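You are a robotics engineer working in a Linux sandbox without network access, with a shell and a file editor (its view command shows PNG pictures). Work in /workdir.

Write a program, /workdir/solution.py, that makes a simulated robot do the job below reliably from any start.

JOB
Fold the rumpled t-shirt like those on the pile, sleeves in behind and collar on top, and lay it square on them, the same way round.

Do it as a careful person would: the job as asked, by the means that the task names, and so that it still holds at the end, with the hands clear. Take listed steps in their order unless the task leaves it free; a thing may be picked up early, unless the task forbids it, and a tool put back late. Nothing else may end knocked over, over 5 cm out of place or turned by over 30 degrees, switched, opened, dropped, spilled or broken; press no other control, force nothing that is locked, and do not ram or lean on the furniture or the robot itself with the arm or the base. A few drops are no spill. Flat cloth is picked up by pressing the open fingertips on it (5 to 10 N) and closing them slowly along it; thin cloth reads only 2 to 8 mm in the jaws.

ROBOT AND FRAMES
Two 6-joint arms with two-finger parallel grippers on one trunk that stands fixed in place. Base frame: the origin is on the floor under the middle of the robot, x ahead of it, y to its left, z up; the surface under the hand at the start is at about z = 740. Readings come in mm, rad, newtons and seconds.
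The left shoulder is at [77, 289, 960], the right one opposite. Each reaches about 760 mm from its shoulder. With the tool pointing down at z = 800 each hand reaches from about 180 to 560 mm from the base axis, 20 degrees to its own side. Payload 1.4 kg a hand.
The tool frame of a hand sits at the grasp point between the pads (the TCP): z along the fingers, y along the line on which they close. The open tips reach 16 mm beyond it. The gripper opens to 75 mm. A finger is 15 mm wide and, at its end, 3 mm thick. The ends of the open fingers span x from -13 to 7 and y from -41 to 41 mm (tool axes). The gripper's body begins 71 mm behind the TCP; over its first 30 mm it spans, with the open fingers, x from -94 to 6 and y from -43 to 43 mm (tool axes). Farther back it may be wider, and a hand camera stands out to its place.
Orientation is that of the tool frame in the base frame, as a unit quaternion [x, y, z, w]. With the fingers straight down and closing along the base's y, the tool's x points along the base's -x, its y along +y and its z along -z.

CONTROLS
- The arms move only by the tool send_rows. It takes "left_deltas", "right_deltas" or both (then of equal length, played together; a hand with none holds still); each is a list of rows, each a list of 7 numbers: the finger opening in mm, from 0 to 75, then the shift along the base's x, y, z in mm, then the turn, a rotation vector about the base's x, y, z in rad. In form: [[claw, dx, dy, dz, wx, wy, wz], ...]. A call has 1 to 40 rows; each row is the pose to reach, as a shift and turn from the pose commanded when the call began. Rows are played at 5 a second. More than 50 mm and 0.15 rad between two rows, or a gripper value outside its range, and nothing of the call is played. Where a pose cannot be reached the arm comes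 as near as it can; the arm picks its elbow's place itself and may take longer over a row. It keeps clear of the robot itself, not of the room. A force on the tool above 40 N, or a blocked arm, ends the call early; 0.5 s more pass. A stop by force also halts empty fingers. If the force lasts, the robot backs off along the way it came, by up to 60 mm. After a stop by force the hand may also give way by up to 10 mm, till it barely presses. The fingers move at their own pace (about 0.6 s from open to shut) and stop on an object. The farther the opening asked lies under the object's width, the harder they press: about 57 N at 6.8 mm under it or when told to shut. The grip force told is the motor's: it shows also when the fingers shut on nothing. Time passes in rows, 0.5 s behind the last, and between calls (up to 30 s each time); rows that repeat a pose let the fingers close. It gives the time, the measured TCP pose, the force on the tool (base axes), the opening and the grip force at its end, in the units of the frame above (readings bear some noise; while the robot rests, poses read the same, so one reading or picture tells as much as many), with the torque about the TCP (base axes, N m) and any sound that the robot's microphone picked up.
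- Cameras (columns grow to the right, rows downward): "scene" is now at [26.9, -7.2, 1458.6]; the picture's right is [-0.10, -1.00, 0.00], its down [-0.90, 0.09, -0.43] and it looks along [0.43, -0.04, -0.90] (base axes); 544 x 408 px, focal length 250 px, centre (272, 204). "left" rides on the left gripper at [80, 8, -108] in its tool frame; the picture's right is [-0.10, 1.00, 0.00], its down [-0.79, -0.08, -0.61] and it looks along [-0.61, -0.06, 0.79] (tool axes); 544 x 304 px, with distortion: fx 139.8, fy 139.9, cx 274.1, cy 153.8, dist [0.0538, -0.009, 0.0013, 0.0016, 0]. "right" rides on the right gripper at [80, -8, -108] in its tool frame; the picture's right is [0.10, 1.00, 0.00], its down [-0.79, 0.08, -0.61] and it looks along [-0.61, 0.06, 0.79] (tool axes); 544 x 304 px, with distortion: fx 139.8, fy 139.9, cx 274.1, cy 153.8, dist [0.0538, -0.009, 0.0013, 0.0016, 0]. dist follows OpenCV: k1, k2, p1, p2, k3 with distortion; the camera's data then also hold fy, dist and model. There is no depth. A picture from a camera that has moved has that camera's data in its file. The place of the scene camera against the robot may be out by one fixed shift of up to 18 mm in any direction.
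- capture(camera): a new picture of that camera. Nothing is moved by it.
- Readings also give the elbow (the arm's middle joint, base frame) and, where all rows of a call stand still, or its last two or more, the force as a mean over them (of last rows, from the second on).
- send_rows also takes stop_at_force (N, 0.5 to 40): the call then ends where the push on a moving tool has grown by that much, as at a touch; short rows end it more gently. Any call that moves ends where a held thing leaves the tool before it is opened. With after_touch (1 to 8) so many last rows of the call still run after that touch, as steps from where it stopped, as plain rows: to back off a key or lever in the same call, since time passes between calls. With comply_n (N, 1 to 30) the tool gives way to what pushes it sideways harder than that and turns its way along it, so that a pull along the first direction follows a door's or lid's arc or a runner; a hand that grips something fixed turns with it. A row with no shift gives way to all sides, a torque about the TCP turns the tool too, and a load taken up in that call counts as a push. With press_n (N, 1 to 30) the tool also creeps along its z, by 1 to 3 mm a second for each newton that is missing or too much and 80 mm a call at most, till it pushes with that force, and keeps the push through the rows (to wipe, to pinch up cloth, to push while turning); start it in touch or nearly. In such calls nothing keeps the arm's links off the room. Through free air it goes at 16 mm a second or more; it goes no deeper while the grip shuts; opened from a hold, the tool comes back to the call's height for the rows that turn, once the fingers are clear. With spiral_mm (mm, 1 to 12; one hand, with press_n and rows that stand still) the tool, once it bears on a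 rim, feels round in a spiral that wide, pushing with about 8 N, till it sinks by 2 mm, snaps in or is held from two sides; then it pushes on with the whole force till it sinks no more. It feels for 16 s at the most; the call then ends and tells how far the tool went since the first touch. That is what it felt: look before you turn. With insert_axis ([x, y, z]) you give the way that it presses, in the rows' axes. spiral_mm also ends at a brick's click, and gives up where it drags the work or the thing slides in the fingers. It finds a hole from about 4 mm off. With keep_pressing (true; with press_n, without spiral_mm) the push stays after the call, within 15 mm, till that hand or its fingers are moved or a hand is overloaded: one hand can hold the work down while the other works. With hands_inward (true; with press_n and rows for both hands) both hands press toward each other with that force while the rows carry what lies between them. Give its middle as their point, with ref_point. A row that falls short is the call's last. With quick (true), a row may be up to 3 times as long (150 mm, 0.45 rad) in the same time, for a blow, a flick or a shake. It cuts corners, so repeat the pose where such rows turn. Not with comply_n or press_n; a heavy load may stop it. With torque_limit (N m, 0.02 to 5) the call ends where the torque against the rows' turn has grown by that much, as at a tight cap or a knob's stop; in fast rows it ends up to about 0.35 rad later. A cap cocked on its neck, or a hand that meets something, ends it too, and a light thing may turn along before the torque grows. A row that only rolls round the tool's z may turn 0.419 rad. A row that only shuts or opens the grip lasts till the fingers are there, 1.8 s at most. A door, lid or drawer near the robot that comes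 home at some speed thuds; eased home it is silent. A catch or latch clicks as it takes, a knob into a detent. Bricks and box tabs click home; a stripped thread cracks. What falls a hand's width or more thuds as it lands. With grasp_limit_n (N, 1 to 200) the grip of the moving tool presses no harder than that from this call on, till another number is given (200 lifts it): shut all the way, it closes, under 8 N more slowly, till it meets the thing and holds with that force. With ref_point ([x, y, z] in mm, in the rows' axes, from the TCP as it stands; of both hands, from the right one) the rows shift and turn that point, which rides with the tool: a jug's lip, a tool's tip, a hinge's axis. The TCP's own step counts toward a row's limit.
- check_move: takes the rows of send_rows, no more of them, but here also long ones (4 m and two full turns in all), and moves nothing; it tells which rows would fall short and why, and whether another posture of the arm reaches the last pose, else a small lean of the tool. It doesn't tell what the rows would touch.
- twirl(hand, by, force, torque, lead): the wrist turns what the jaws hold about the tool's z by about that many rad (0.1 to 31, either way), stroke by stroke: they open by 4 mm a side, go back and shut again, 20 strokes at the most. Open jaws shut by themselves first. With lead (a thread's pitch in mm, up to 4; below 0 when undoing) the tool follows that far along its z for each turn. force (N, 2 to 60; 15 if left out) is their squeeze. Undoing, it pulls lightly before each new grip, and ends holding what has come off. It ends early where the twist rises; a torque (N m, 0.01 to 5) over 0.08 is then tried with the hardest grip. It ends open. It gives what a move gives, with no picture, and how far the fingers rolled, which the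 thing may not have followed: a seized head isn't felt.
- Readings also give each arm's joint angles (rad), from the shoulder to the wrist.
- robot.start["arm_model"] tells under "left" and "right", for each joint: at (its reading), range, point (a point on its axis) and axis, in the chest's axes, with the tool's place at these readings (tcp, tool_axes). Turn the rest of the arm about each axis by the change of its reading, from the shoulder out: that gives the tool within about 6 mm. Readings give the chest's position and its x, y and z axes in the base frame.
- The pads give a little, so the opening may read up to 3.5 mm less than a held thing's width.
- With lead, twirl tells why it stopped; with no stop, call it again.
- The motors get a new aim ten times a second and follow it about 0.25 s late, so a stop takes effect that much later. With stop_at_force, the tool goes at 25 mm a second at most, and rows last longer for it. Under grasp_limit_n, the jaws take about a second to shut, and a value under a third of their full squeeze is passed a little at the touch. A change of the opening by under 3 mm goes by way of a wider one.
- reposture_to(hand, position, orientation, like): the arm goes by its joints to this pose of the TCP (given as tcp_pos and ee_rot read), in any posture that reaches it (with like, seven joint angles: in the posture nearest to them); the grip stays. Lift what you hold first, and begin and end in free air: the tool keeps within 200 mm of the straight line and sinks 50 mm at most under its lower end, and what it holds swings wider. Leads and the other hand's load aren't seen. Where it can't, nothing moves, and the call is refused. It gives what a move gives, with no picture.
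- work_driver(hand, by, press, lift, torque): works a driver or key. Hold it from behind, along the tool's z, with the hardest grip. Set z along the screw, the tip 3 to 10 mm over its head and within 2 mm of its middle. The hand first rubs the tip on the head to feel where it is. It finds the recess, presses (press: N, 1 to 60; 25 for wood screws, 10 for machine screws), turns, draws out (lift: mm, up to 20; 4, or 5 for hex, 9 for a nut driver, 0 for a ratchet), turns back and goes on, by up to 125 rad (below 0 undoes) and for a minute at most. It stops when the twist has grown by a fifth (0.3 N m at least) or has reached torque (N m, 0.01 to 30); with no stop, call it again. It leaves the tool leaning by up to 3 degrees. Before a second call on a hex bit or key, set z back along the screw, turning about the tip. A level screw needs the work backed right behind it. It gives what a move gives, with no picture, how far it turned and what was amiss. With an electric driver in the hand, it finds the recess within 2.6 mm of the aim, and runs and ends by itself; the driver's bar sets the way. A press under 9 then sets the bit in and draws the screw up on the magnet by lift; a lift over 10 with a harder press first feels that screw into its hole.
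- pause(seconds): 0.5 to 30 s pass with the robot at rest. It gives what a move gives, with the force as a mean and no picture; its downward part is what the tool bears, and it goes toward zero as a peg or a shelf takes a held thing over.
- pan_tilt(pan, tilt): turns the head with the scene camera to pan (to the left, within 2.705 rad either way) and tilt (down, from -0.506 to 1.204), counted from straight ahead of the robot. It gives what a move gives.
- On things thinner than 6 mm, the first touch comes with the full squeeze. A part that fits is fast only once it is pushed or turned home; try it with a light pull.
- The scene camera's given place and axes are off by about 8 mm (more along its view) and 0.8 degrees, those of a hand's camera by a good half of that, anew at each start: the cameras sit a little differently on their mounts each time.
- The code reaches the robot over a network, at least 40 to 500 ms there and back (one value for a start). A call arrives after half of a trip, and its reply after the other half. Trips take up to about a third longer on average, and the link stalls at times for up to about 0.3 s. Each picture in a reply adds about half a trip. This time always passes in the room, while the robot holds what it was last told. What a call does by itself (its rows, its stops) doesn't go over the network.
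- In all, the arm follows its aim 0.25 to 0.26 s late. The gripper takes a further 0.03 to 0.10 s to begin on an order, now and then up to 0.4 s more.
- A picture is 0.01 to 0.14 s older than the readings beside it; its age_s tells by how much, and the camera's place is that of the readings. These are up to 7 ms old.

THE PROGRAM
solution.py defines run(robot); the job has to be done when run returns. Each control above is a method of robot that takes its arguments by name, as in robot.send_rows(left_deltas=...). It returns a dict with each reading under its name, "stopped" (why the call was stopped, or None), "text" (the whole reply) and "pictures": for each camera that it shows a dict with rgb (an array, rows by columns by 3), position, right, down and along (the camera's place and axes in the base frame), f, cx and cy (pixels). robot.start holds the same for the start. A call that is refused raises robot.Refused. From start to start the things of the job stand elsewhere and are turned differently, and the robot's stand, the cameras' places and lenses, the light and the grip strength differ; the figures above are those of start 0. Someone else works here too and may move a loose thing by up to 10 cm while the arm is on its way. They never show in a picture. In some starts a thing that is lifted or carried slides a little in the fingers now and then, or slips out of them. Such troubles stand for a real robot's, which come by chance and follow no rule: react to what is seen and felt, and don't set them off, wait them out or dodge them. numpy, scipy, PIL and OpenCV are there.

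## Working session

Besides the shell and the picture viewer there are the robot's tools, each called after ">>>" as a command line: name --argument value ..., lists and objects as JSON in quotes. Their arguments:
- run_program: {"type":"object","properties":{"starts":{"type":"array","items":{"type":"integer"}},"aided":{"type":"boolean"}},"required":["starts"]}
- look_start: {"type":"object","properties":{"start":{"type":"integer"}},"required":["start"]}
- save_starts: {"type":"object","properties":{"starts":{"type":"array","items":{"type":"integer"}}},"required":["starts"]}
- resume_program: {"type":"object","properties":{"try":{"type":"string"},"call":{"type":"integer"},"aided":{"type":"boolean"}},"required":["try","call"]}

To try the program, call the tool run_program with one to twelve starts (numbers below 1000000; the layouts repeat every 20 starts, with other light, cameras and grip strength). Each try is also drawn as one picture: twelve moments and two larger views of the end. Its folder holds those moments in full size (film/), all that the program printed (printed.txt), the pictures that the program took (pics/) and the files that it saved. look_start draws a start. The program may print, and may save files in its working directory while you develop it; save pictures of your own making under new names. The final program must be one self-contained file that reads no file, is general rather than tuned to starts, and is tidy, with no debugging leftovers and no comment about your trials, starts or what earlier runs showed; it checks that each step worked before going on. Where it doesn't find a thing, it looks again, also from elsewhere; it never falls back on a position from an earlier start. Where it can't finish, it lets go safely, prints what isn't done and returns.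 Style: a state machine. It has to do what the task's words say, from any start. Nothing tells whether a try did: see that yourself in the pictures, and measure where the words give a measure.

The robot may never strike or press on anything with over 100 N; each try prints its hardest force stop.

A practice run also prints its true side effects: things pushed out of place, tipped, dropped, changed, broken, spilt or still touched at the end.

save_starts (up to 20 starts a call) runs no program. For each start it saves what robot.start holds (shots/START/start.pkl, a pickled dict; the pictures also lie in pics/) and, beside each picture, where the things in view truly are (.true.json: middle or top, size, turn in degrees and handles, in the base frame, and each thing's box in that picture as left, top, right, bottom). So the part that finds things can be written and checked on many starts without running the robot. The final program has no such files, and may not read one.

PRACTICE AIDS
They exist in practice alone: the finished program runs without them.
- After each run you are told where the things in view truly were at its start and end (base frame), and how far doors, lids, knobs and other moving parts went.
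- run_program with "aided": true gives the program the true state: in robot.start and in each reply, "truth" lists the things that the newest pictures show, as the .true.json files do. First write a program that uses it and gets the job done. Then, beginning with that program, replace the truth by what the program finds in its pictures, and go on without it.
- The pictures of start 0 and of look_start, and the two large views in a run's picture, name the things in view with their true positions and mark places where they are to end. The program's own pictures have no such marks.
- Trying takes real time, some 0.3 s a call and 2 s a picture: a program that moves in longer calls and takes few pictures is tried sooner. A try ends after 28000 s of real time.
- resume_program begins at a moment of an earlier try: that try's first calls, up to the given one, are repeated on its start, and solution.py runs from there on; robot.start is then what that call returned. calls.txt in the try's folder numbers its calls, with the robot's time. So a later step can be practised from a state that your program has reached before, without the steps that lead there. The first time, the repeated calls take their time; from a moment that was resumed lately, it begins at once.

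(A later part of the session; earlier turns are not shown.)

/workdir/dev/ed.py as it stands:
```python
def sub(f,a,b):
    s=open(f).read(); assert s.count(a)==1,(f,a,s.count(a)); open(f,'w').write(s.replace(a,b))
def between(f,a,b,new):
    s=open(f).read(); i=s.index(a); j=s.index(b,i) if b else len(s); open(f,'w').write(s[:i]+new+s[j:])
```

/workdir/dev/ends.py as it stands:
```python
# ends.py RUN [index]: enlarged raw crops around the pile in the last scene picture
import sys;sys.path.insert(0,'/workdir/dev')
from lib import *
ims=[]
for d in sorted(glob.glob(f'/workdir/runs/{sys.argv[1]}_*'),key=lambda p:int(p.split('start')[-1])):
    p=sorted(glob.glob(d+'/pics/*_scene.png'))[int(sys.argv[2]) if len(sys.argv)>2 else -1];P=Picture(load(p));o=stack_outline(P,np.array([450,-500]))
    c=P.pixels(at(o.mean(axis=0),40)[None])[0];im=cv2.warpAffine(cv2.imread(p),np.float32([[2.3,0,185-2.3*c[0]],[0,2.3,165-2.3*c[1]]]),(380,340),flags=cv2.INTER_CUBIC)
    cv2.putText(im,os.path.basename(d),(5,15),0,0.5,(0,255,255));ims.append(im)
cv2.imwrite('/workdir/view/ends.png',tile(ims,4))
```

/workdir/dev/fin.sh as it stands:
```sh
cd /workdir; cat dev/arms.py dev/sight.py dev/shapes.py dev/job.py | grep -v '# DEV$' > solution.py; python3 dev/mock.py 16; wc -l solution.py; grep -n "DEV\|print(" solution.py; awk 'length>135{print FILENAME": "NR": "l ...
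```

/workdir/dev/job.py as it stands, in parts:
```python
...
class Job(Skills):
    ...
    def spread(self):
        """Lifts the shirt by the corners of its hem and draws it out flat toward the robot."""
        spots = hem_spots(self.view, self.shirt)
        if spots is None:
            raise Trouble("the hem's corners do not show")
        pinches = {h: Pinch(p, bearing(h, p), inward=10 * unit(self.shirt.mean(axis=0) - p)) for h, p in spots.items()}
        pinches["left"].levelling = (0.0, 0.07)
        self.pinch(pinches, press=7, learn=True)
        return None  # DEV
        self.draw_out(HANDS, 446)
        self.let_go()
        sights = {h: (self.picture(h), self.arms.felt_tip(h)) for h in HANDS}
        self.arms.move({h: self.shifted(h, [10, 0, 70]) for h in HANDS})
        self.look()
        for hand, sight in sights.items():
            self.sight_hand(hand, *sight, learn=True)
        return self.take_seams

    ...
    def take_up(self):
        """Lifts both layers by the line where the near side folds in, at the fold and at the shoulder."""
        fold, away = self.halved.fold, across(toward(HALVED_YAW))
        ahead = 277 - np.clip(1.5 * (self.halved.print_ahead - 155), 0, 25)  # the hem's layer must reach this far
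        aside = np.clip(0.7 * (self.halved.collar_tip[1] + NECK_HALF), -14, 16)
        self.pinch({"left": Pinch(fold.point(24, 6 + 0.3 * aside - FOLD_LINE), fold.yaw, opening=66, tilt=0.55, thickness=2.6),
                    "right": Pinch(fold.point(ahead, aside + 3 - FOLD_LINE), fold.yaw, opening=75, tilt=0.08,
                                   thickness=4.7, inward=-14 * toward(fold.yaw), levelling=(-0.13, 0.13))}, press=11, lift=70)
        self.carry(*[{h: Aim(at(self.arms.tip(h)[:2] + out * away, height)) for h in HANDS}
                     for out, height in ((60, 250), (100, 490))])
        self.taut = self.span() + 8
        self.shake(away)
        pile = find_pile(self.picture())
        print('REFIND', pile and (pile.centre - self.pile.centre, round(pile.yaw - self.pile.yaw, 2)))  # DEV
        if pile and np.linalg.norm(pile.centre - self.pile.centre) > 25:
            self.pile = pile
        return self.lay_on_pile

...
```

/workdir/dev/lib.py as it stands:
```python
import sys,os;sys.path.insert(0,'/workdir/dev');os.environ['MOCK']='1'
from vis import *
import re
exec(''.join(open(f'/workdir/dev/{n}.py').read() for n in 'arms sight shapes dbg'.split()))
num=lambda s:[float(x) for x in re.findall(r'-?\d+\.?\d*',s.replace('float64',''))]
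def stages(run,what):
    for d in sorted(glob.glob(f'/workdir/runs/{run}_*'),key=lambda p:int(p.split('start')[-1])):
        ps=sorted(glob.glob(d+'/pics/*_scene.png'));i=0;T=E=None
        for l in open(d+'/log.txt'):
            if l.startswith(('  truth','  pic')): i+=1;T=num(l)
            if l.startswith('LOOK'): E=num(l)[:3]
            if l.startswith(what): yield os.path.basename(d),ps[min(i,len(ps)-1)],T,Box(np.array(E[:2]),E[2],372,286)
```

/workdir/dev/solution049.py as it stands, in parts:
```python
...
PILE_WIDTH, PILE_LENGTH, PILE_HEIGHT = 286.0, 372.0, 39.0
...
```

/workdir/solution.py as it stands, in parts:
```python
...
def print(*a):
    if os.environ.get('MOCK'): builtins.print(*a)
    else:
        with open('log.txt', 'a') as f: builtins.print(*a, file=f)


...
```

>>> run_program --starts '[186,146,126,184,166]' --aided true

```text
start 186: the program ran to its end; ended at 19 s after 12 calls; force stops 0; side effects: work shirt is still touched; picture: runs/050_start186/film.png
truly, at the start (base frame, mm): blue t-shirt middle [374.0, 7.0, 753.0], its own corners (two of the hem, then the upper outer ends) [[605.0, 119.0, 742.0], [537.0, -314.0, 742.0], [207.0, -73.0, 741.0], [260.0, -71.0, 751.0]], the middle of its top edge [266.0, 175.0, 747.0], 46% lying open; folded blue t-shirt middle [422.0, -524.0, 769.0], turned -87.0 degrees
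truly, at the end (base frame, mm): blue t-shirt middle [377.0, 6.0, 754.0], its own corners (two of the hem, then the upper outer ends) [[584.0, 98.0, 748.0], [539.0, -279.0, 754.0], [207.0, -73.0, 741.0], [260.0, -71.0, 751.0]], the middle of its top edge [267.0, 175.0, 747.0], 45% lying open; folded blue t-shirt middle [422.0, -524.0, 769.0], turned -87.0 degrees; folded blue t-shirt middle [427.0, -530.0, 749.0], turned -90.0 degrees

start 146: the program ran to its end; ended at 32 s after 12 calls; force stops 0; side effects: work shirt is still touched; picture: runs/050_start146/film.png
truly, at the start (base frame, mm): blue t-shirt middle [374.0, 7.0, 753.0], its own corners (two of the hem, then the upper outer ends) [[605.0, 119.0, 742.0], [537.0, -314.0, 742.0], [207.0, -73.0, 741.0], [260.0, -71.0, 751.0]], the middle of its top edge [266.0, 175.0, 747.0], 46% lying open; folded blue t-shirt middle [422.0, -524.0, 769.0], turned -87.0 degrees; folded blue t-shirt middle [427.0, -530.0, 749.0], turned -90.0 degrees
truly, at the end (base frame, mm): blue t-shirt middle [378.0, 7.0, 754.0], its own corners (two of the hem, then the upper outer ends) [[581.0, 101.0, 749.0], [539.0, -285.0, 754.0], [207.0, -73.0, 741.0], [260.0, -71.0, 751.0]], the middle of its top edge [267.0, 175.0, 747.0], 45% lying open; folded blue t-shirt middle [422.0, -524.0, 769.0], turned -87.0 degrees; folded blue t-shirt middle [427.0, -530.0, 749.0], turned -90.0 degrees

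start 126: the program ran to its end; ended at 19 s after 12 calls; force stops 0; side effects: work shirt is still touched; picture: runs/050_start126/film.png
truly, at the start (base frame, mm): blue t-shirt middle [374.0, 7.0, 753.0], its own corners (two of the hem, then the upper outer ends) [[605.0, 119.0, 742.0], [537.0, -314.0, 742.0], [207.0, -73.0, 741.0], [260.0, -71.0, 751.0]], the middle of its top edge [266.0, 175.0, 747.0], 46% lying open
truly, at the end (base frame, mm): blue t-shirt middle [379.0, 7.0, 754.0], its own corners (two of the hem, then the upper outer ends) [[582.0, 89.0, 753.0], [537.0, -286.0, 758.0], [207.0, -73.0, 741.0], [260.0, -71.0, 751.0]], the middle of its top edge [267.0, 174.0, 747.0], 44% lying open; folded blue t-shirt middle [422.0, -524.0, 769.0], turned -87.0 degrees; folded blue t-shirt middle [427.0, -530.0, 749.0], turned -90.0 degrees

start 184: the program ran to its end; ended at 23 s after 12 calls; force stops 0; side effects: work shirt is still touched; picture: runs/050_start184/film.png
truly, at the start (base frame, mm): blue t-shirt middle [421.0, 9.0, 753.0], its own corners (two of the hem, then the upper outer ends) [[653.0, 118.0, 742.0], [579.0, -314.0, 742.0], [253.0, -68.0, 741.0], [305.0, -68.0, 751.0]], the middle of its top edge [315.0, 179.0, 747.0], 46% lying open
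truly, at the end (base frame, mm): blue t-shirt middle [425.0, 8.0, 754.0], its own corners (two of the hem, then the upper outer ends) [[631.0, 87.0, 745.0], [574.0, -282.0, 756.0], [253.0, -69.0, 741.0], [306.0, -68.0, 751.0]], the middle of its top edge [316.0, 177.0, 748.0], 44% lying open; folded blue t-shirt middle [512.0, -533.0, 769.0], turned -99.0 degrees; folded blue t-shirt middle [515.0, -542.0, 749.0], turned -102.0 degrees

start 166: the program ran to its end; ended at 27 s after 12 calls; force stops 0; side effects: work shirt is still touched; picture: runs/050_start166/film.png
truly, at the start (base frame, mm): blue t-shirt middle [374.0, 7.0, 753.0], its own corners (two of the hem, then the upper outer ends) [[605.0, 119.0, 742.0], [537.0, -314.0, 742.0], [207.0, -73.0, 741.0], [260.0, -71.0, 751.0]], the middle of its top edge [266.0, 175.0, 747.0], 46% lying open; folded blue t-shirt middle [422.0, -524.0, 769.0], turned -87.0 degrees; folded blue t-shirt middle [427.0, -530.0, 749.0], turned -90.0 degrees
truly, at the end (base frame, mm): blue t-shirt middle [378.0, 6.0, 754.0], its own corners (two of the hem, then the upper outer ends) [[591.0, 90.0, 756.0], [536.0, -287.0, 756.0], [207.0, -73.0, 741.0], [260.0, -71.0, 751.0]], the middle of its top edge [267.0, 175.0, 747.0], 45% lying open; folded blue t-shirt middle [422.0, -524.0, 769.0], turned -87.0 degrees; folded blue t-shirt middle [427.0, -530.0, 749.0], turned -90.0 degrees
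```

```bash
cd /workdir; for d in runs/050_*; do echo $d; grep 'slant l\|press l\|closed l\|^up' $d/log.txt; done
```

```text
runs/050_start126
  slant l 3.3
press l [597  79 755] err [-3  2  1] F [0 0 2] open 60.0 0.0
closed l [605  75 746] err [0 0 0] F [-8  3  7] open 2.9 50.0
up l [597  79 775] err [ -7   2 -14] F [ 3 -1 -2] open 2.9 49.4
up r [ 548 -277  775] err [ 2  0 -9] F [ 9  1 -2] open 3.2 57.0
runs/050_start146
  slant l 1.8
press l [590  82 755] err [-1  1  3] F [0 0 2] open 59.8 0.1
closed l [595  75 745] err [0 0 0] F [-8  2  8] open 2.4 57.0
up l [590  82 775] err [ -2   0 -12] F [ 6 -4 -1] open 2.4 57.2
up r [ 544 -276  775] err [  4   0 -10] F [ 3  0 -2] open 3.1 41.7
runs/050_start166
  slant l 3.0
press l [593  87 755] err [0 2 2] F [-1  0  1] open 60.0 0.1
closed l [600  80 745] err [0 0 0] F [-8  2  8] open 2.6 39.7
up l [593  87 775] err [ -3   1 -11] F [ 8 -1 -1] open 2.6 39.0
up r [ 545 -276  775] err [  2   0 -11] F [ 0  0 -3] open 3.0 41.7
runs/050_start184
  slant l 2.2
press l [644  79 755] err [-1  3  1] F [-4  1  1] open 59.8 0.1
closed l [658  69 750] err [0 0 0] F [ 3 -1  8] open 2.8 53.0
up l [644  79 775] err [-12   5 -17] F [ 9 -3 -2] open 2.8 52.8
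up r [ 582 -276  775] err [ -3   0 -11] F [ 0  1 -2] open 3.5 54.2
runs/050_start186
  slant l 2.6
press l [587  81 755] err [-1  1  2] F [-3  1  2] open 60.4 0.1
closed l [590  74 745] err [0 0 0] F [ 3 -1 10] open 3.0 54.4
up l [587  81 775] err [ -2   3 -12] F [ 4 -1 -2] open 3.0 54.2
up r [ 540 -274  775] err [ 2  0 -9] F [ 6  0 -2] open 3.3 50.6
```

```bash
cd /workdir/dev; python3 - <<'E'
from ed import *
sub('job.py','''        return None  # DEV
''','')
sub('job.py','''        ahead = 277 - np.clip(1.5 * (self.halved.print_ahead - 155), 0, 25)  # the hem's layer must reach this far
''','''        excess = max(self.halved.print_ahead - 155, self.halved.collar_tip[0] - PILE_LENGTH - 6)
        ahead = 277 - np.clip(1.5 * excess, 0, 25)  # the hem's layer must reach this far
''')
E
cd ..; sh dev/fin.sh | grep -v 'find_print\|footprint'; cp solution.py dev/solution051.py; diff dev/solution049.py solution.py
```

```text
The shirt lies on the pile, its collar 20 mm off the middle and at most 25 mm over the edges.
Not done: it does not lie neatly.
TIME 174.70000000000002
1230 solution.py
1153:        print(f"The shirt lies on the pile, its collar {abs(packet.collar)} mm off the middle "
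1156:            print("Not done: it does not lie neatly.")
1159:            print(f"Not done: its length differs from the pile's by {excess:+.0f} mm.")
1215:            print("Not done: the shirt is not folded and laid on the pile.")
1217:            print("Not done: the pile is not back in its place.")
1229:            print(f"{state.__name__}: {trouble}")
788c788
<     levelled: bool = False  # by the hand's picture: only fingertips that press alike gather all layers
---
>     levelling: tuple = (0.0, 0.0)  # how far the hand may roll so that its fingertips press alike and gather all layers
899,901c899,900
<             if pinches[hand].levelled:
<                 slant = (sighting.turn @ arms.felt(hand)[1])[2, 1]
<                 levelling[hand] = spin([np.clip(1.15 * slant, -0.13, 0.13), 0, 0])
---
>             slant = (sighting.turn @ arms.felt(hand)[1])[2, 1]
>             levelling[hand] = spin([np.clip(1.15 * slant, *pinches[hand].levelling), 0, 0])
1034,1035c1033,1035
<         self.pinch({h: Pinch(p, bearing(h, p), inward=10 * unit(self.shirt.mean(axis=0) - p)) for h, p in spots.items()},
<                    press=7, learn=True)
---
>         pinches = {h: Pinch(p, bearing(h, p), inward=10 * unit(self.shirt.mean(axis=0) - p)) for h, p in spots.items()}
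>         pinches["left"].levelling = (0.0, 0.07)
>         self.pinch(pinches, press=7, learn=True)
1098c1098,1099
<         ahead = 277 - np.clip(1.5 * (self.halved.print_ahead - 155), 0, 25)  # the hem's layer must reach this far
---
>         excess = max(self.halved.print_ahead - 155, self.halved.collar_tip[0] - PILE_LENGTH - 6)
>         ahead = 277 - np.clip(1.5 * excess, 0, 25)  # the hem's layer must reach this far
1102c1103
<                                    thickness=4.7, inward=-14 * toward(fold.yaw), levelled=True)}, press=11, lift=70)
---
>                                    thickness=4.7, inward=-14 * toward(fold.yaw), levelling=(-0.13, 0.13))}, press=11, lift=70)
```

>>> run_program --starts '[199,200,201,202,203,204,205,206,207,208]'

```text
start 199: the program ran to its end; ended at 194 s after 75 calls; force stops 0; side effects: none; picture: runs/051_start199/film.png
truly, at the start (base frame, mm): blue t-shirt middle [400.0, 9.0, 753.0], its own corners (two of the hem, then the upper outer ends) [[633.0, 116.0, 742.0], [556.0, -315.0, 742.0], [231.0, -67.0, 741.0], [284.0, -66.0, 751.0]], the middle of its top edge [295.0, 180.0, 747.0], 46% lying open
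truly, at the end (base frame, mm): blue t-shirt middle [394.0, -544.0, 791.0], its own corners (two of the hem, then the upper outer ends) [[515.0, -520.0, 781.0], [522.0, -563.0, 781.0], [422.0, -476.0, 789.0], [464.0, -600.0, 780.0]], the middle of its top edge [581.0, -515.0, 781.0], 28% lying open; folded blue t-shirt middle [418.0, -549.0, 769.0], turned -82.0 degrees; folded blue t-shirt middle [421.0, -543.0, 749.0], turned -85.0 degrees
The shirt lies on the pile, its collar 2 mm off the middle and at most 11 mm over the edges.

start 200: the program ran to its end; ended at 190 s after 71 calls; force stops 0; side effects: none; picture: runs/051_start200/film.png
truly, at the start (base frame, mm): blue t-shirt middle [454.0, 0.0, 753.0], its own corners (two of the hem, then the upper outer ends) [[685.0, 111.0, 742.0], [616.0, -321.0, 742.0], [287.0, -79.0, 741.0], [340.0, -78.0, 751.0]], the middle of its top edge [347.0, 169.0, 747.0], 46% lying open; folded blue t-shirt middle [506.0, -534.0, 769.0], turned -92.0 degrees; folded blue t-shirt middle [511.0, -545.0, 749.0], turned -95.0 degrees
truly, at the end (base frame, mm): blue t-shirt middle [488.0, -521.0, 791.0], its own corners (two of the hem, then the upper outer ends) [[603.0, -523.0, 786.0], [596.0, -542.0, 781.0], [557.0, -454.0, 789.0], [533.0, -587.0, 780.0]], the middle of its top edge [676.0, -525.0, 781.0], 27% lying open; folded blue t-shirt middle [509.0, -540.0, 769.0], turned -93.0 degrees; folded blue t-shirt middle [510.0, -540.0, 749.0], turned -94.0 degrees
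The shirt lies on the pile, its collar 14 mm off the middle and at most 17 mm over the edges.

start 201: the program ran to its end; ended at 170 s after 67 calls; force stops 0; side effects: none; picture: runs/051_start201/film.png
truly, at the start (base frame, mm): blue t-shirt middle [454.0, 5.0, 753.0], its own corners (two of the hem, then the upper outer ends) [[681.0, 125.0, 742.0], [627.0, -310.0, 742.0], [290.0, -80.0, 741.0], [342.0, -77.0, 751.0]], the middle of its top edge [340.0, 170.0, 747.0], 46% lying open; folded blue t-shirt middle [446.0, -553.0, 769.0], turned -94.0 degrees; folded blue t-shirt middle [451.0, -566.0, 749.0], turned -96.0 degrees
truly, at the end (base frame, mm): blue t-shirt middle [420.0, -542.0, 791.0], its own corners (two of the hem, then the upper outer ends) [[548.0, -500.0, 787.0], [517.0, -545.0, 786.0], [491.0, -481.0, 794.0], [472.0, -594.0, 780.0]], the middle of its top edge [609.0, -540.0, 781.0], 28% lying open; folded blue t-shirt middle [441.0, -554.0, 769.0], turned -89.0 degrees; folded blue t-shirt middle [446.0, -557.0, 749.0], turned -93.0 degrees
The shirt lies on the pile, its collar 6 mm off the middle and at most 13 mm over the edges.

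start 202: the program ran to its end; ended at 186 s after 71 calls; force stops 0; side effects: none; picture: runs/051_start202/film.png
truly, at the start (base frame, mm): blue t-shirt middle [424.0, 10.0, 753.0], its own corners (two of the hem, then the upper outer ends) [[649.0, 134.0, 742.0], [603.0, -302.0, 742.0], [262.0, -78.0, 741.0], [314.0, -74.0, 751.0]], the middle of its top edge [308.0, 173.0, 747.0], 46% lying open
truly, at the end (base frame, mm): blue t-shirt middle [419.0, -552.0, 791.0], its own corners (two of the hem, then the upper outer ends) [[555.0, -507.0, 781.0], [537.0, -541.0, 781.0], [442.0, -469.0, 789.0], [511.0, -607.0, 780.0]], the middle of its top edge [602.0, -546.0, 781.0], 27% lying open; folded blue t-shirt middle [440.0, -556.0, 769.0], turned -84.0 degrees; folded blue t-shirt middle [444.0, -553.0, 749.0], turned -88.0 degrees
The shirt lies on the pile, its collar 12 mm off the middle and at most 16 mm over the edges.

start 203: the program ran to its end; ended at 185 s after 72 calls; force stops 0; side effects: none; picture: runs/051_start203/film.png
truly, at the start (base frame, mm): blue t-shirt middle [385.0, 79.0, 753.0], its own corners (two of the hem, then the upper outer ends) [[630.0, 154.0, 742.0], [496.0, -263.0, 742.0], [208.0, 26.0, 741.0], [260.0, 20.0, 751.0]], the middle of its top edge [304.0, 262.0, 747.0], 46% lying open; folded blue t-shirt middle [393.0, -491.0, 769.0], turned -93.0 degrees; folded blue t-shirt middle [398.0, -503.0, 749.0], turned -95.0 degrees
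truly, at the end (base frame, mm): blue t-shirt middle [379.0, -499.0, 792.0], its own corners (two of the hem, then the upper outer ends) [[479.0, -487.0, 786.0], [496.0, -549.0, 781.0], [439.0, -509.0, 786.0], [464.0, -536.0, 789.0]], the middle of its top edge [570.0, -482.0, 781.0], 30% lying open; folded blue t-shirt middle [407.0, -494.0, 769.0], turned -85.0 degrees; folded blue t-shirt middle [410.0, -495.0, 749.0], turned -90.0 degrees
The shirt lies on the pile, its collar 2 mm off the middle and at most 12 mm over the edges.

start 204: the program ran to its end; ended at 186 s after 71 calls; force stops 0; side effects: none; picture: runs/051_start204/film.png
truly, at the start (base frame, mm): blue t-shirt middle [421.0, 9.0, 753.0], its own corners (two of the hem, then the upper outer ends) [[653.0, 118.0, 742.0], [579.0, -314.0, 742.0], [253.0, -68.0, 741.0], [305.0, -68.0, 751.0]], the middle of its top edge [315.0, 179.0, 747.0], 46% lying open
truly, at the end (base frame, mm): blue t-shirt middle [496.0, -519.0, 790.0], its own corners (two of the hem, then the upper outer ends) [[618.0, -507.0, 782.0], [620.0, -558.0, 781.0], [564.0, -464.0, 793.0], [555.0, -563.0, 780.0]], the middle of its top edge [683.0, -532.0, 781.0], 29% lying open; folded blue t-shirt middle [517.0, -530.0, 769.0], turned -93.0 degrees; folded blue t-shirt middle [521.0, -538.0, 749.0], turned -97.0 degrees
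The shirt lies on the pile, its collar 4 mm off the middle and at most 10 mm over the edges.

start 205: the program ran to its end; ended at 182 s after 75 calls; force stops 0; side effects: none; picture: runs/051_start205/film.png
truly, at the start (base frame, mm): blue t-shirt middle [402.0, 6.0, 753.0], its own corners (two of the hem, then the upper outer ends) [[633.0, 118.0, 742.0], [564.0, -315.0, 742.0], [235.0, -73.0, 741.0], [288.0, -72.0, 751.0]], the middle of its top edge [294.0, 175.0, 747.0], 46% lying open; folded blue t-shirt middle [463.0, -537.0, 769.0], turned -76.0 degrees; folded blue t-shirt middle [468.0, -541.0, 749.0], turned -78.0 degrees
truly, at the end (base frame, mm): blue t-shirt middle [435.0, -531.0, 791.0], its own corners (two of the hem, then the upper outer ends) [[546.0, -443.0, 781.0], [530.0, -503.0, 794.0], [501.0, -462.0, 794.0], [490.0, -576.0, 780.0]], the middle of its top edge [616.0, -468.0, 781.0], 29% lying open; folded blue t-shirt middle [464.0, -526.0, 769.0], turned -70.0 degrees; folded blue t-shirt middle [465.0, -532.0, 749.0], turned -74.0 degrees
The shirt lies on the pile, its collar 2 mm off the middle and at most 12 mm over the edges.

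start 206: the program ran to its end; ended at 191 s after 76 calls; force stops 0; side effects: none; picture: runs/051_start206/film.png
truly, at the start (base frame, mm): blue t-shirt middle [374.0, 7.0, 753.0], its own corners (two of the hem, then the upper outer ends) [[605.0, 119.0, 742.0], [537.0, -314.0, 742.0], [207.0, -73.0, 741.0], [260.0, -71.0, 751.0]], the middle of its top edge [266.0, 175.0, 747.0], 46% lying open; folded blue t-shirt middle [422.0, -524.0, 769.0], turned -87.0 degrees
truly, at the end (base frame, mm): blue t-shirt middle [405.0, -528.0, 791.0], its own corners (two of the hem, then the upper outer ends) [[512.0, -510.0, 786.0], [507.0, -552.0, 788.0], [427.0, -453.0, 789.0], [511.0, -574.0, 781.0]], the middle of its top edge [586.0, -525.0, 781.0], 28% lying open; folded blue t-shirt middle [438.0, -534.0, 769.0], turned -86.0 degrees; folded blue t-shirt middle [442.0, -535.0, 749.0], turned -90.0 degrees
The shirt lies on the pile, its collar 4 mm off the middle and at most 14 mm over the edges.

start 207: the program ran to its end; ended at 156 s after 67 calls; force stops 0; side effects: none; picture: runs/051_start207/film.png
truly, at the start (base frame, mm): blue t-shirt middle [475.0, 52.0, 753.0], its own corners (two of the hem, then the upper outer ends) [[710.0, 153.0, 742.0], [624.0, -276.0, 742.0], [305.0, -21.0, 741.0], [357.0, -22.0, 751.0]], the middle of its top edge [374.0, 224.0, 747.0], 45% lying open
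truly, at the end (base frame, mm): blue t-shirt middle [474.0, -479.0, 791.0], its own corners (two of the hem, then the upper outer ends) [[601.0, -423.0, 791.0], [585.0, -485.0, 784.0], [562.0, -415.0, 802.0], [501.0, -515.0, 780.0]], the middle of its top edge [661.0, -484.0, 781.0], 29% lying open; folded blue t-shirt middle [492.0, -487.0, 769.0], turned -90.0 degrees; folded blue t-shirt middle [495.0, -493.0, 749.0], turned -95.0 degrees
The shirt lies on the pile, its collar 6 mm off the middle and at most 9 mm over the edges.

start 208: the program ran to its end; ended at 197 s after 76 calls; force stops 0; side effects: none; picture: runs/051_start208/film.png
truly, at the start (base frame, mm): blue t-shirt middle [445.0, 0.0, 753.0], its own corners (two of the hem, then the upper outer ends) [[680.0, 104.0, 742.0], [597.0, -326.0, 742.0], [276.0, -74.0, 741.0], [328.0, -74.0, 751.0]], the middle of its top edge [343.0, 172.0, 747.0], 45% lying open
truly, at the end (base frame, mm): blue t-shirt middle [448.0, -530.0, 790.0], its own corners (two of the hem, then the upper outer ends) [[590.0, -461.0, 781.0], [580.0, -526.0, 780.0], [498.0, -460.0, 795.0], [514.0, -546.0, 785.0]], the middle of its top edge [622.0, -530.0, 784.0], 29% lying open; folded blue t-shirt middle [464.0, -530.0, 769.0], turned -84.0 degrees; folded blue t-shirt middle [468.0, -529.0, 749.0], turned -88.0 degrees
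The shirt lies on the pile, its collar 20 mm off the middle and at most 9 mm over the edges.
```

```bash
cd /workdir; cmp solution.py dev/solution051.py && echo same; grep -n "DEV\|open(\|truth" solution.py; python3 dev/ends.py 051; cd dev; python3 meas.py 051 >/dev/null; cat > e051.py <<'E'
import numpy as np
E={199:[394,-544,515,-520,522,-563,422,-476,464,-600,581,-515,418,-549,-82],
200:[488,-521,603,-523,596,-542,557,-454,533,-587,676,-525,509,-540,-93],
201:[420,-542,548,-500,517,-545,491,-481,472,-594,609,-540,441,-554,-89],
202:[419,-552,555,-507,537,-541,442,-469,511,-607,602,-546,440,-556,-84],
203:[379,-499,479,-487,496,-549,439,-509,464,-536,570,-482,407,-494,-85],
204:[496,-519,618,-507,620,-558,564,-464,555,-563,683,-532,517,-530,-93],
205:[435,-531,546,-443,530,-503,501,-462,490,-576,616,-468,464,-526,-70],
206:[405,-528,512,-510,507,-552,427,-453,511,-574,586,-525,438,-534,-86],
207:[474,-479,601,-423,585,-485,562,-415,501,-515,661,-484,492,-487,-90],
208:[448,-530,590,-461,580,-526,498,-460,514,-546,622,-530,464,-530,-84]}
for k,v in E.items():
    a=np.radians(v[-1]+90);R=np.array([[np.cos(a),np.sin(a)],[-np.sin(a),np.cos(a)]]);P=np.int_(np.round((np.reshape(v[:12],(6,2))-v[12:14])@R.T))
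    print(k,*[f'{n} {p}' for n,p in zip(('mid','hemF','hemN','slvN','slvF','neck'),P)])
E
python3 e051.py
```

```text
same
199 mid [-23   8] hemF [100  15] hemN [101 -28] slvN [14 72] slvF [ 38 -57] neck [166  11]
200 mid [-22  18] hemF [93 22] hemN [87  3] slvN [43 88] slvF [ 26 -46] neck [166  24]
201 mid [-21  12] hemF [108  52] hemN [76  8] slvN [51 72] slvF [ 30 -41] neck [168  11]
202 mid [-20   6] hemF [119  37] hemN [98  5] slvN [11 86] slvF [ 65 -58] neck [162  -7]
203 mid [-28  -3] hemF [72  1] hemN [ 84 -63] slvN [ 31 -18] slvF [ 53 -47] neck [163  -2]
204 mid [-22  10] hemF [100  28] hemN [104 -23] slvN [43 68] slvF [ 40 -31] neck [166   7]
205 mid [-29   5] hemF [105  50] hemN [70 -1] slvN [57 47] slvF [  7 -56] neck [163   3]
206 mid [-33   8] hemF [75 19] hemN [ 68 -23] slvN [-5 82] slvF [ 70 -45] neck [148  -1]
207 mid [-18   8] hemF [109  64] hemN [93  2] slvN [70 72] slvF [  9 -28] neck [169   3]
208 mid [-16   2] hemF [133  55] hemN [116  -8] slvN [41 66] slvF [ 48 -21] neck [157 -17]
```

View /workdir/view/meas.png

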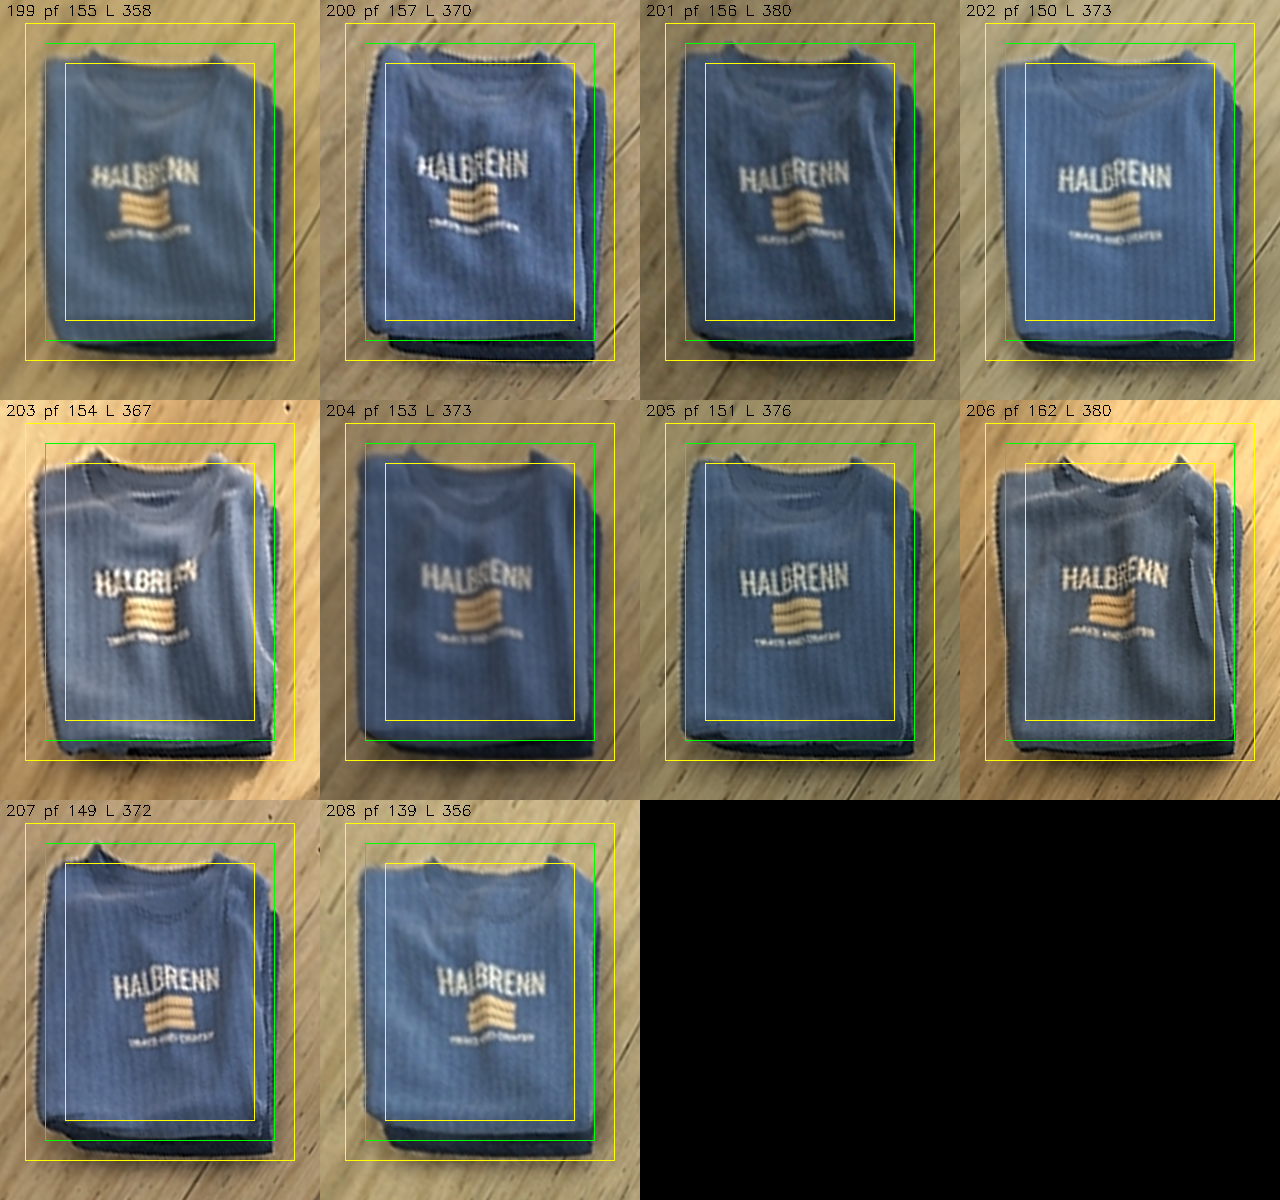

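View /workdir/view/ends.png

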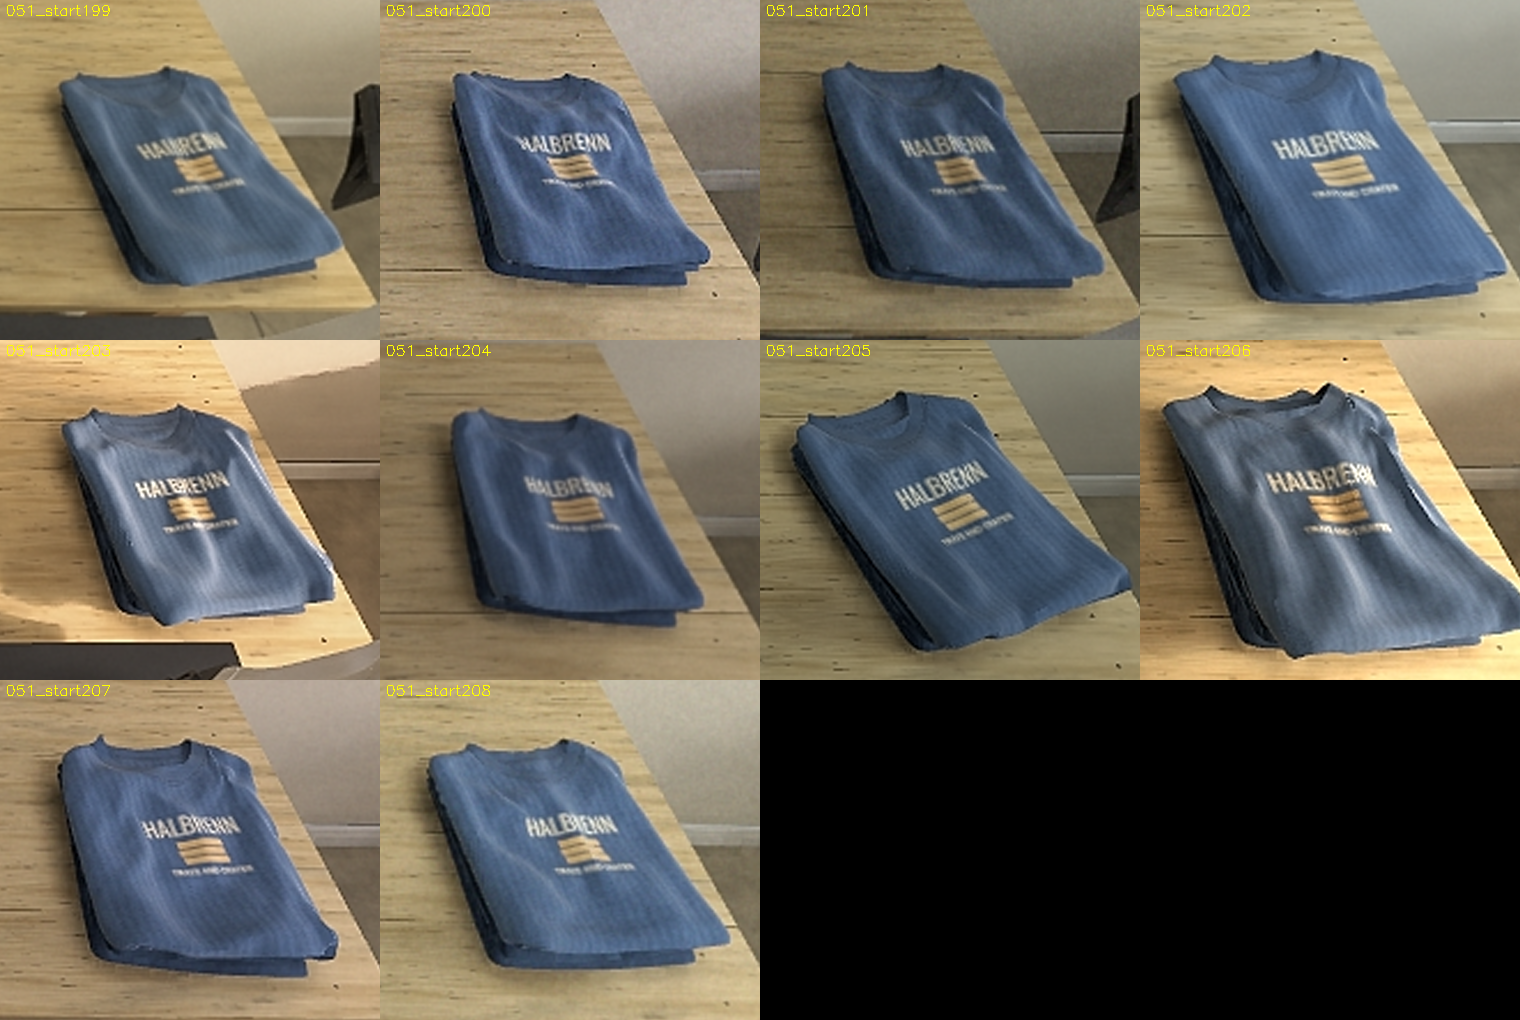

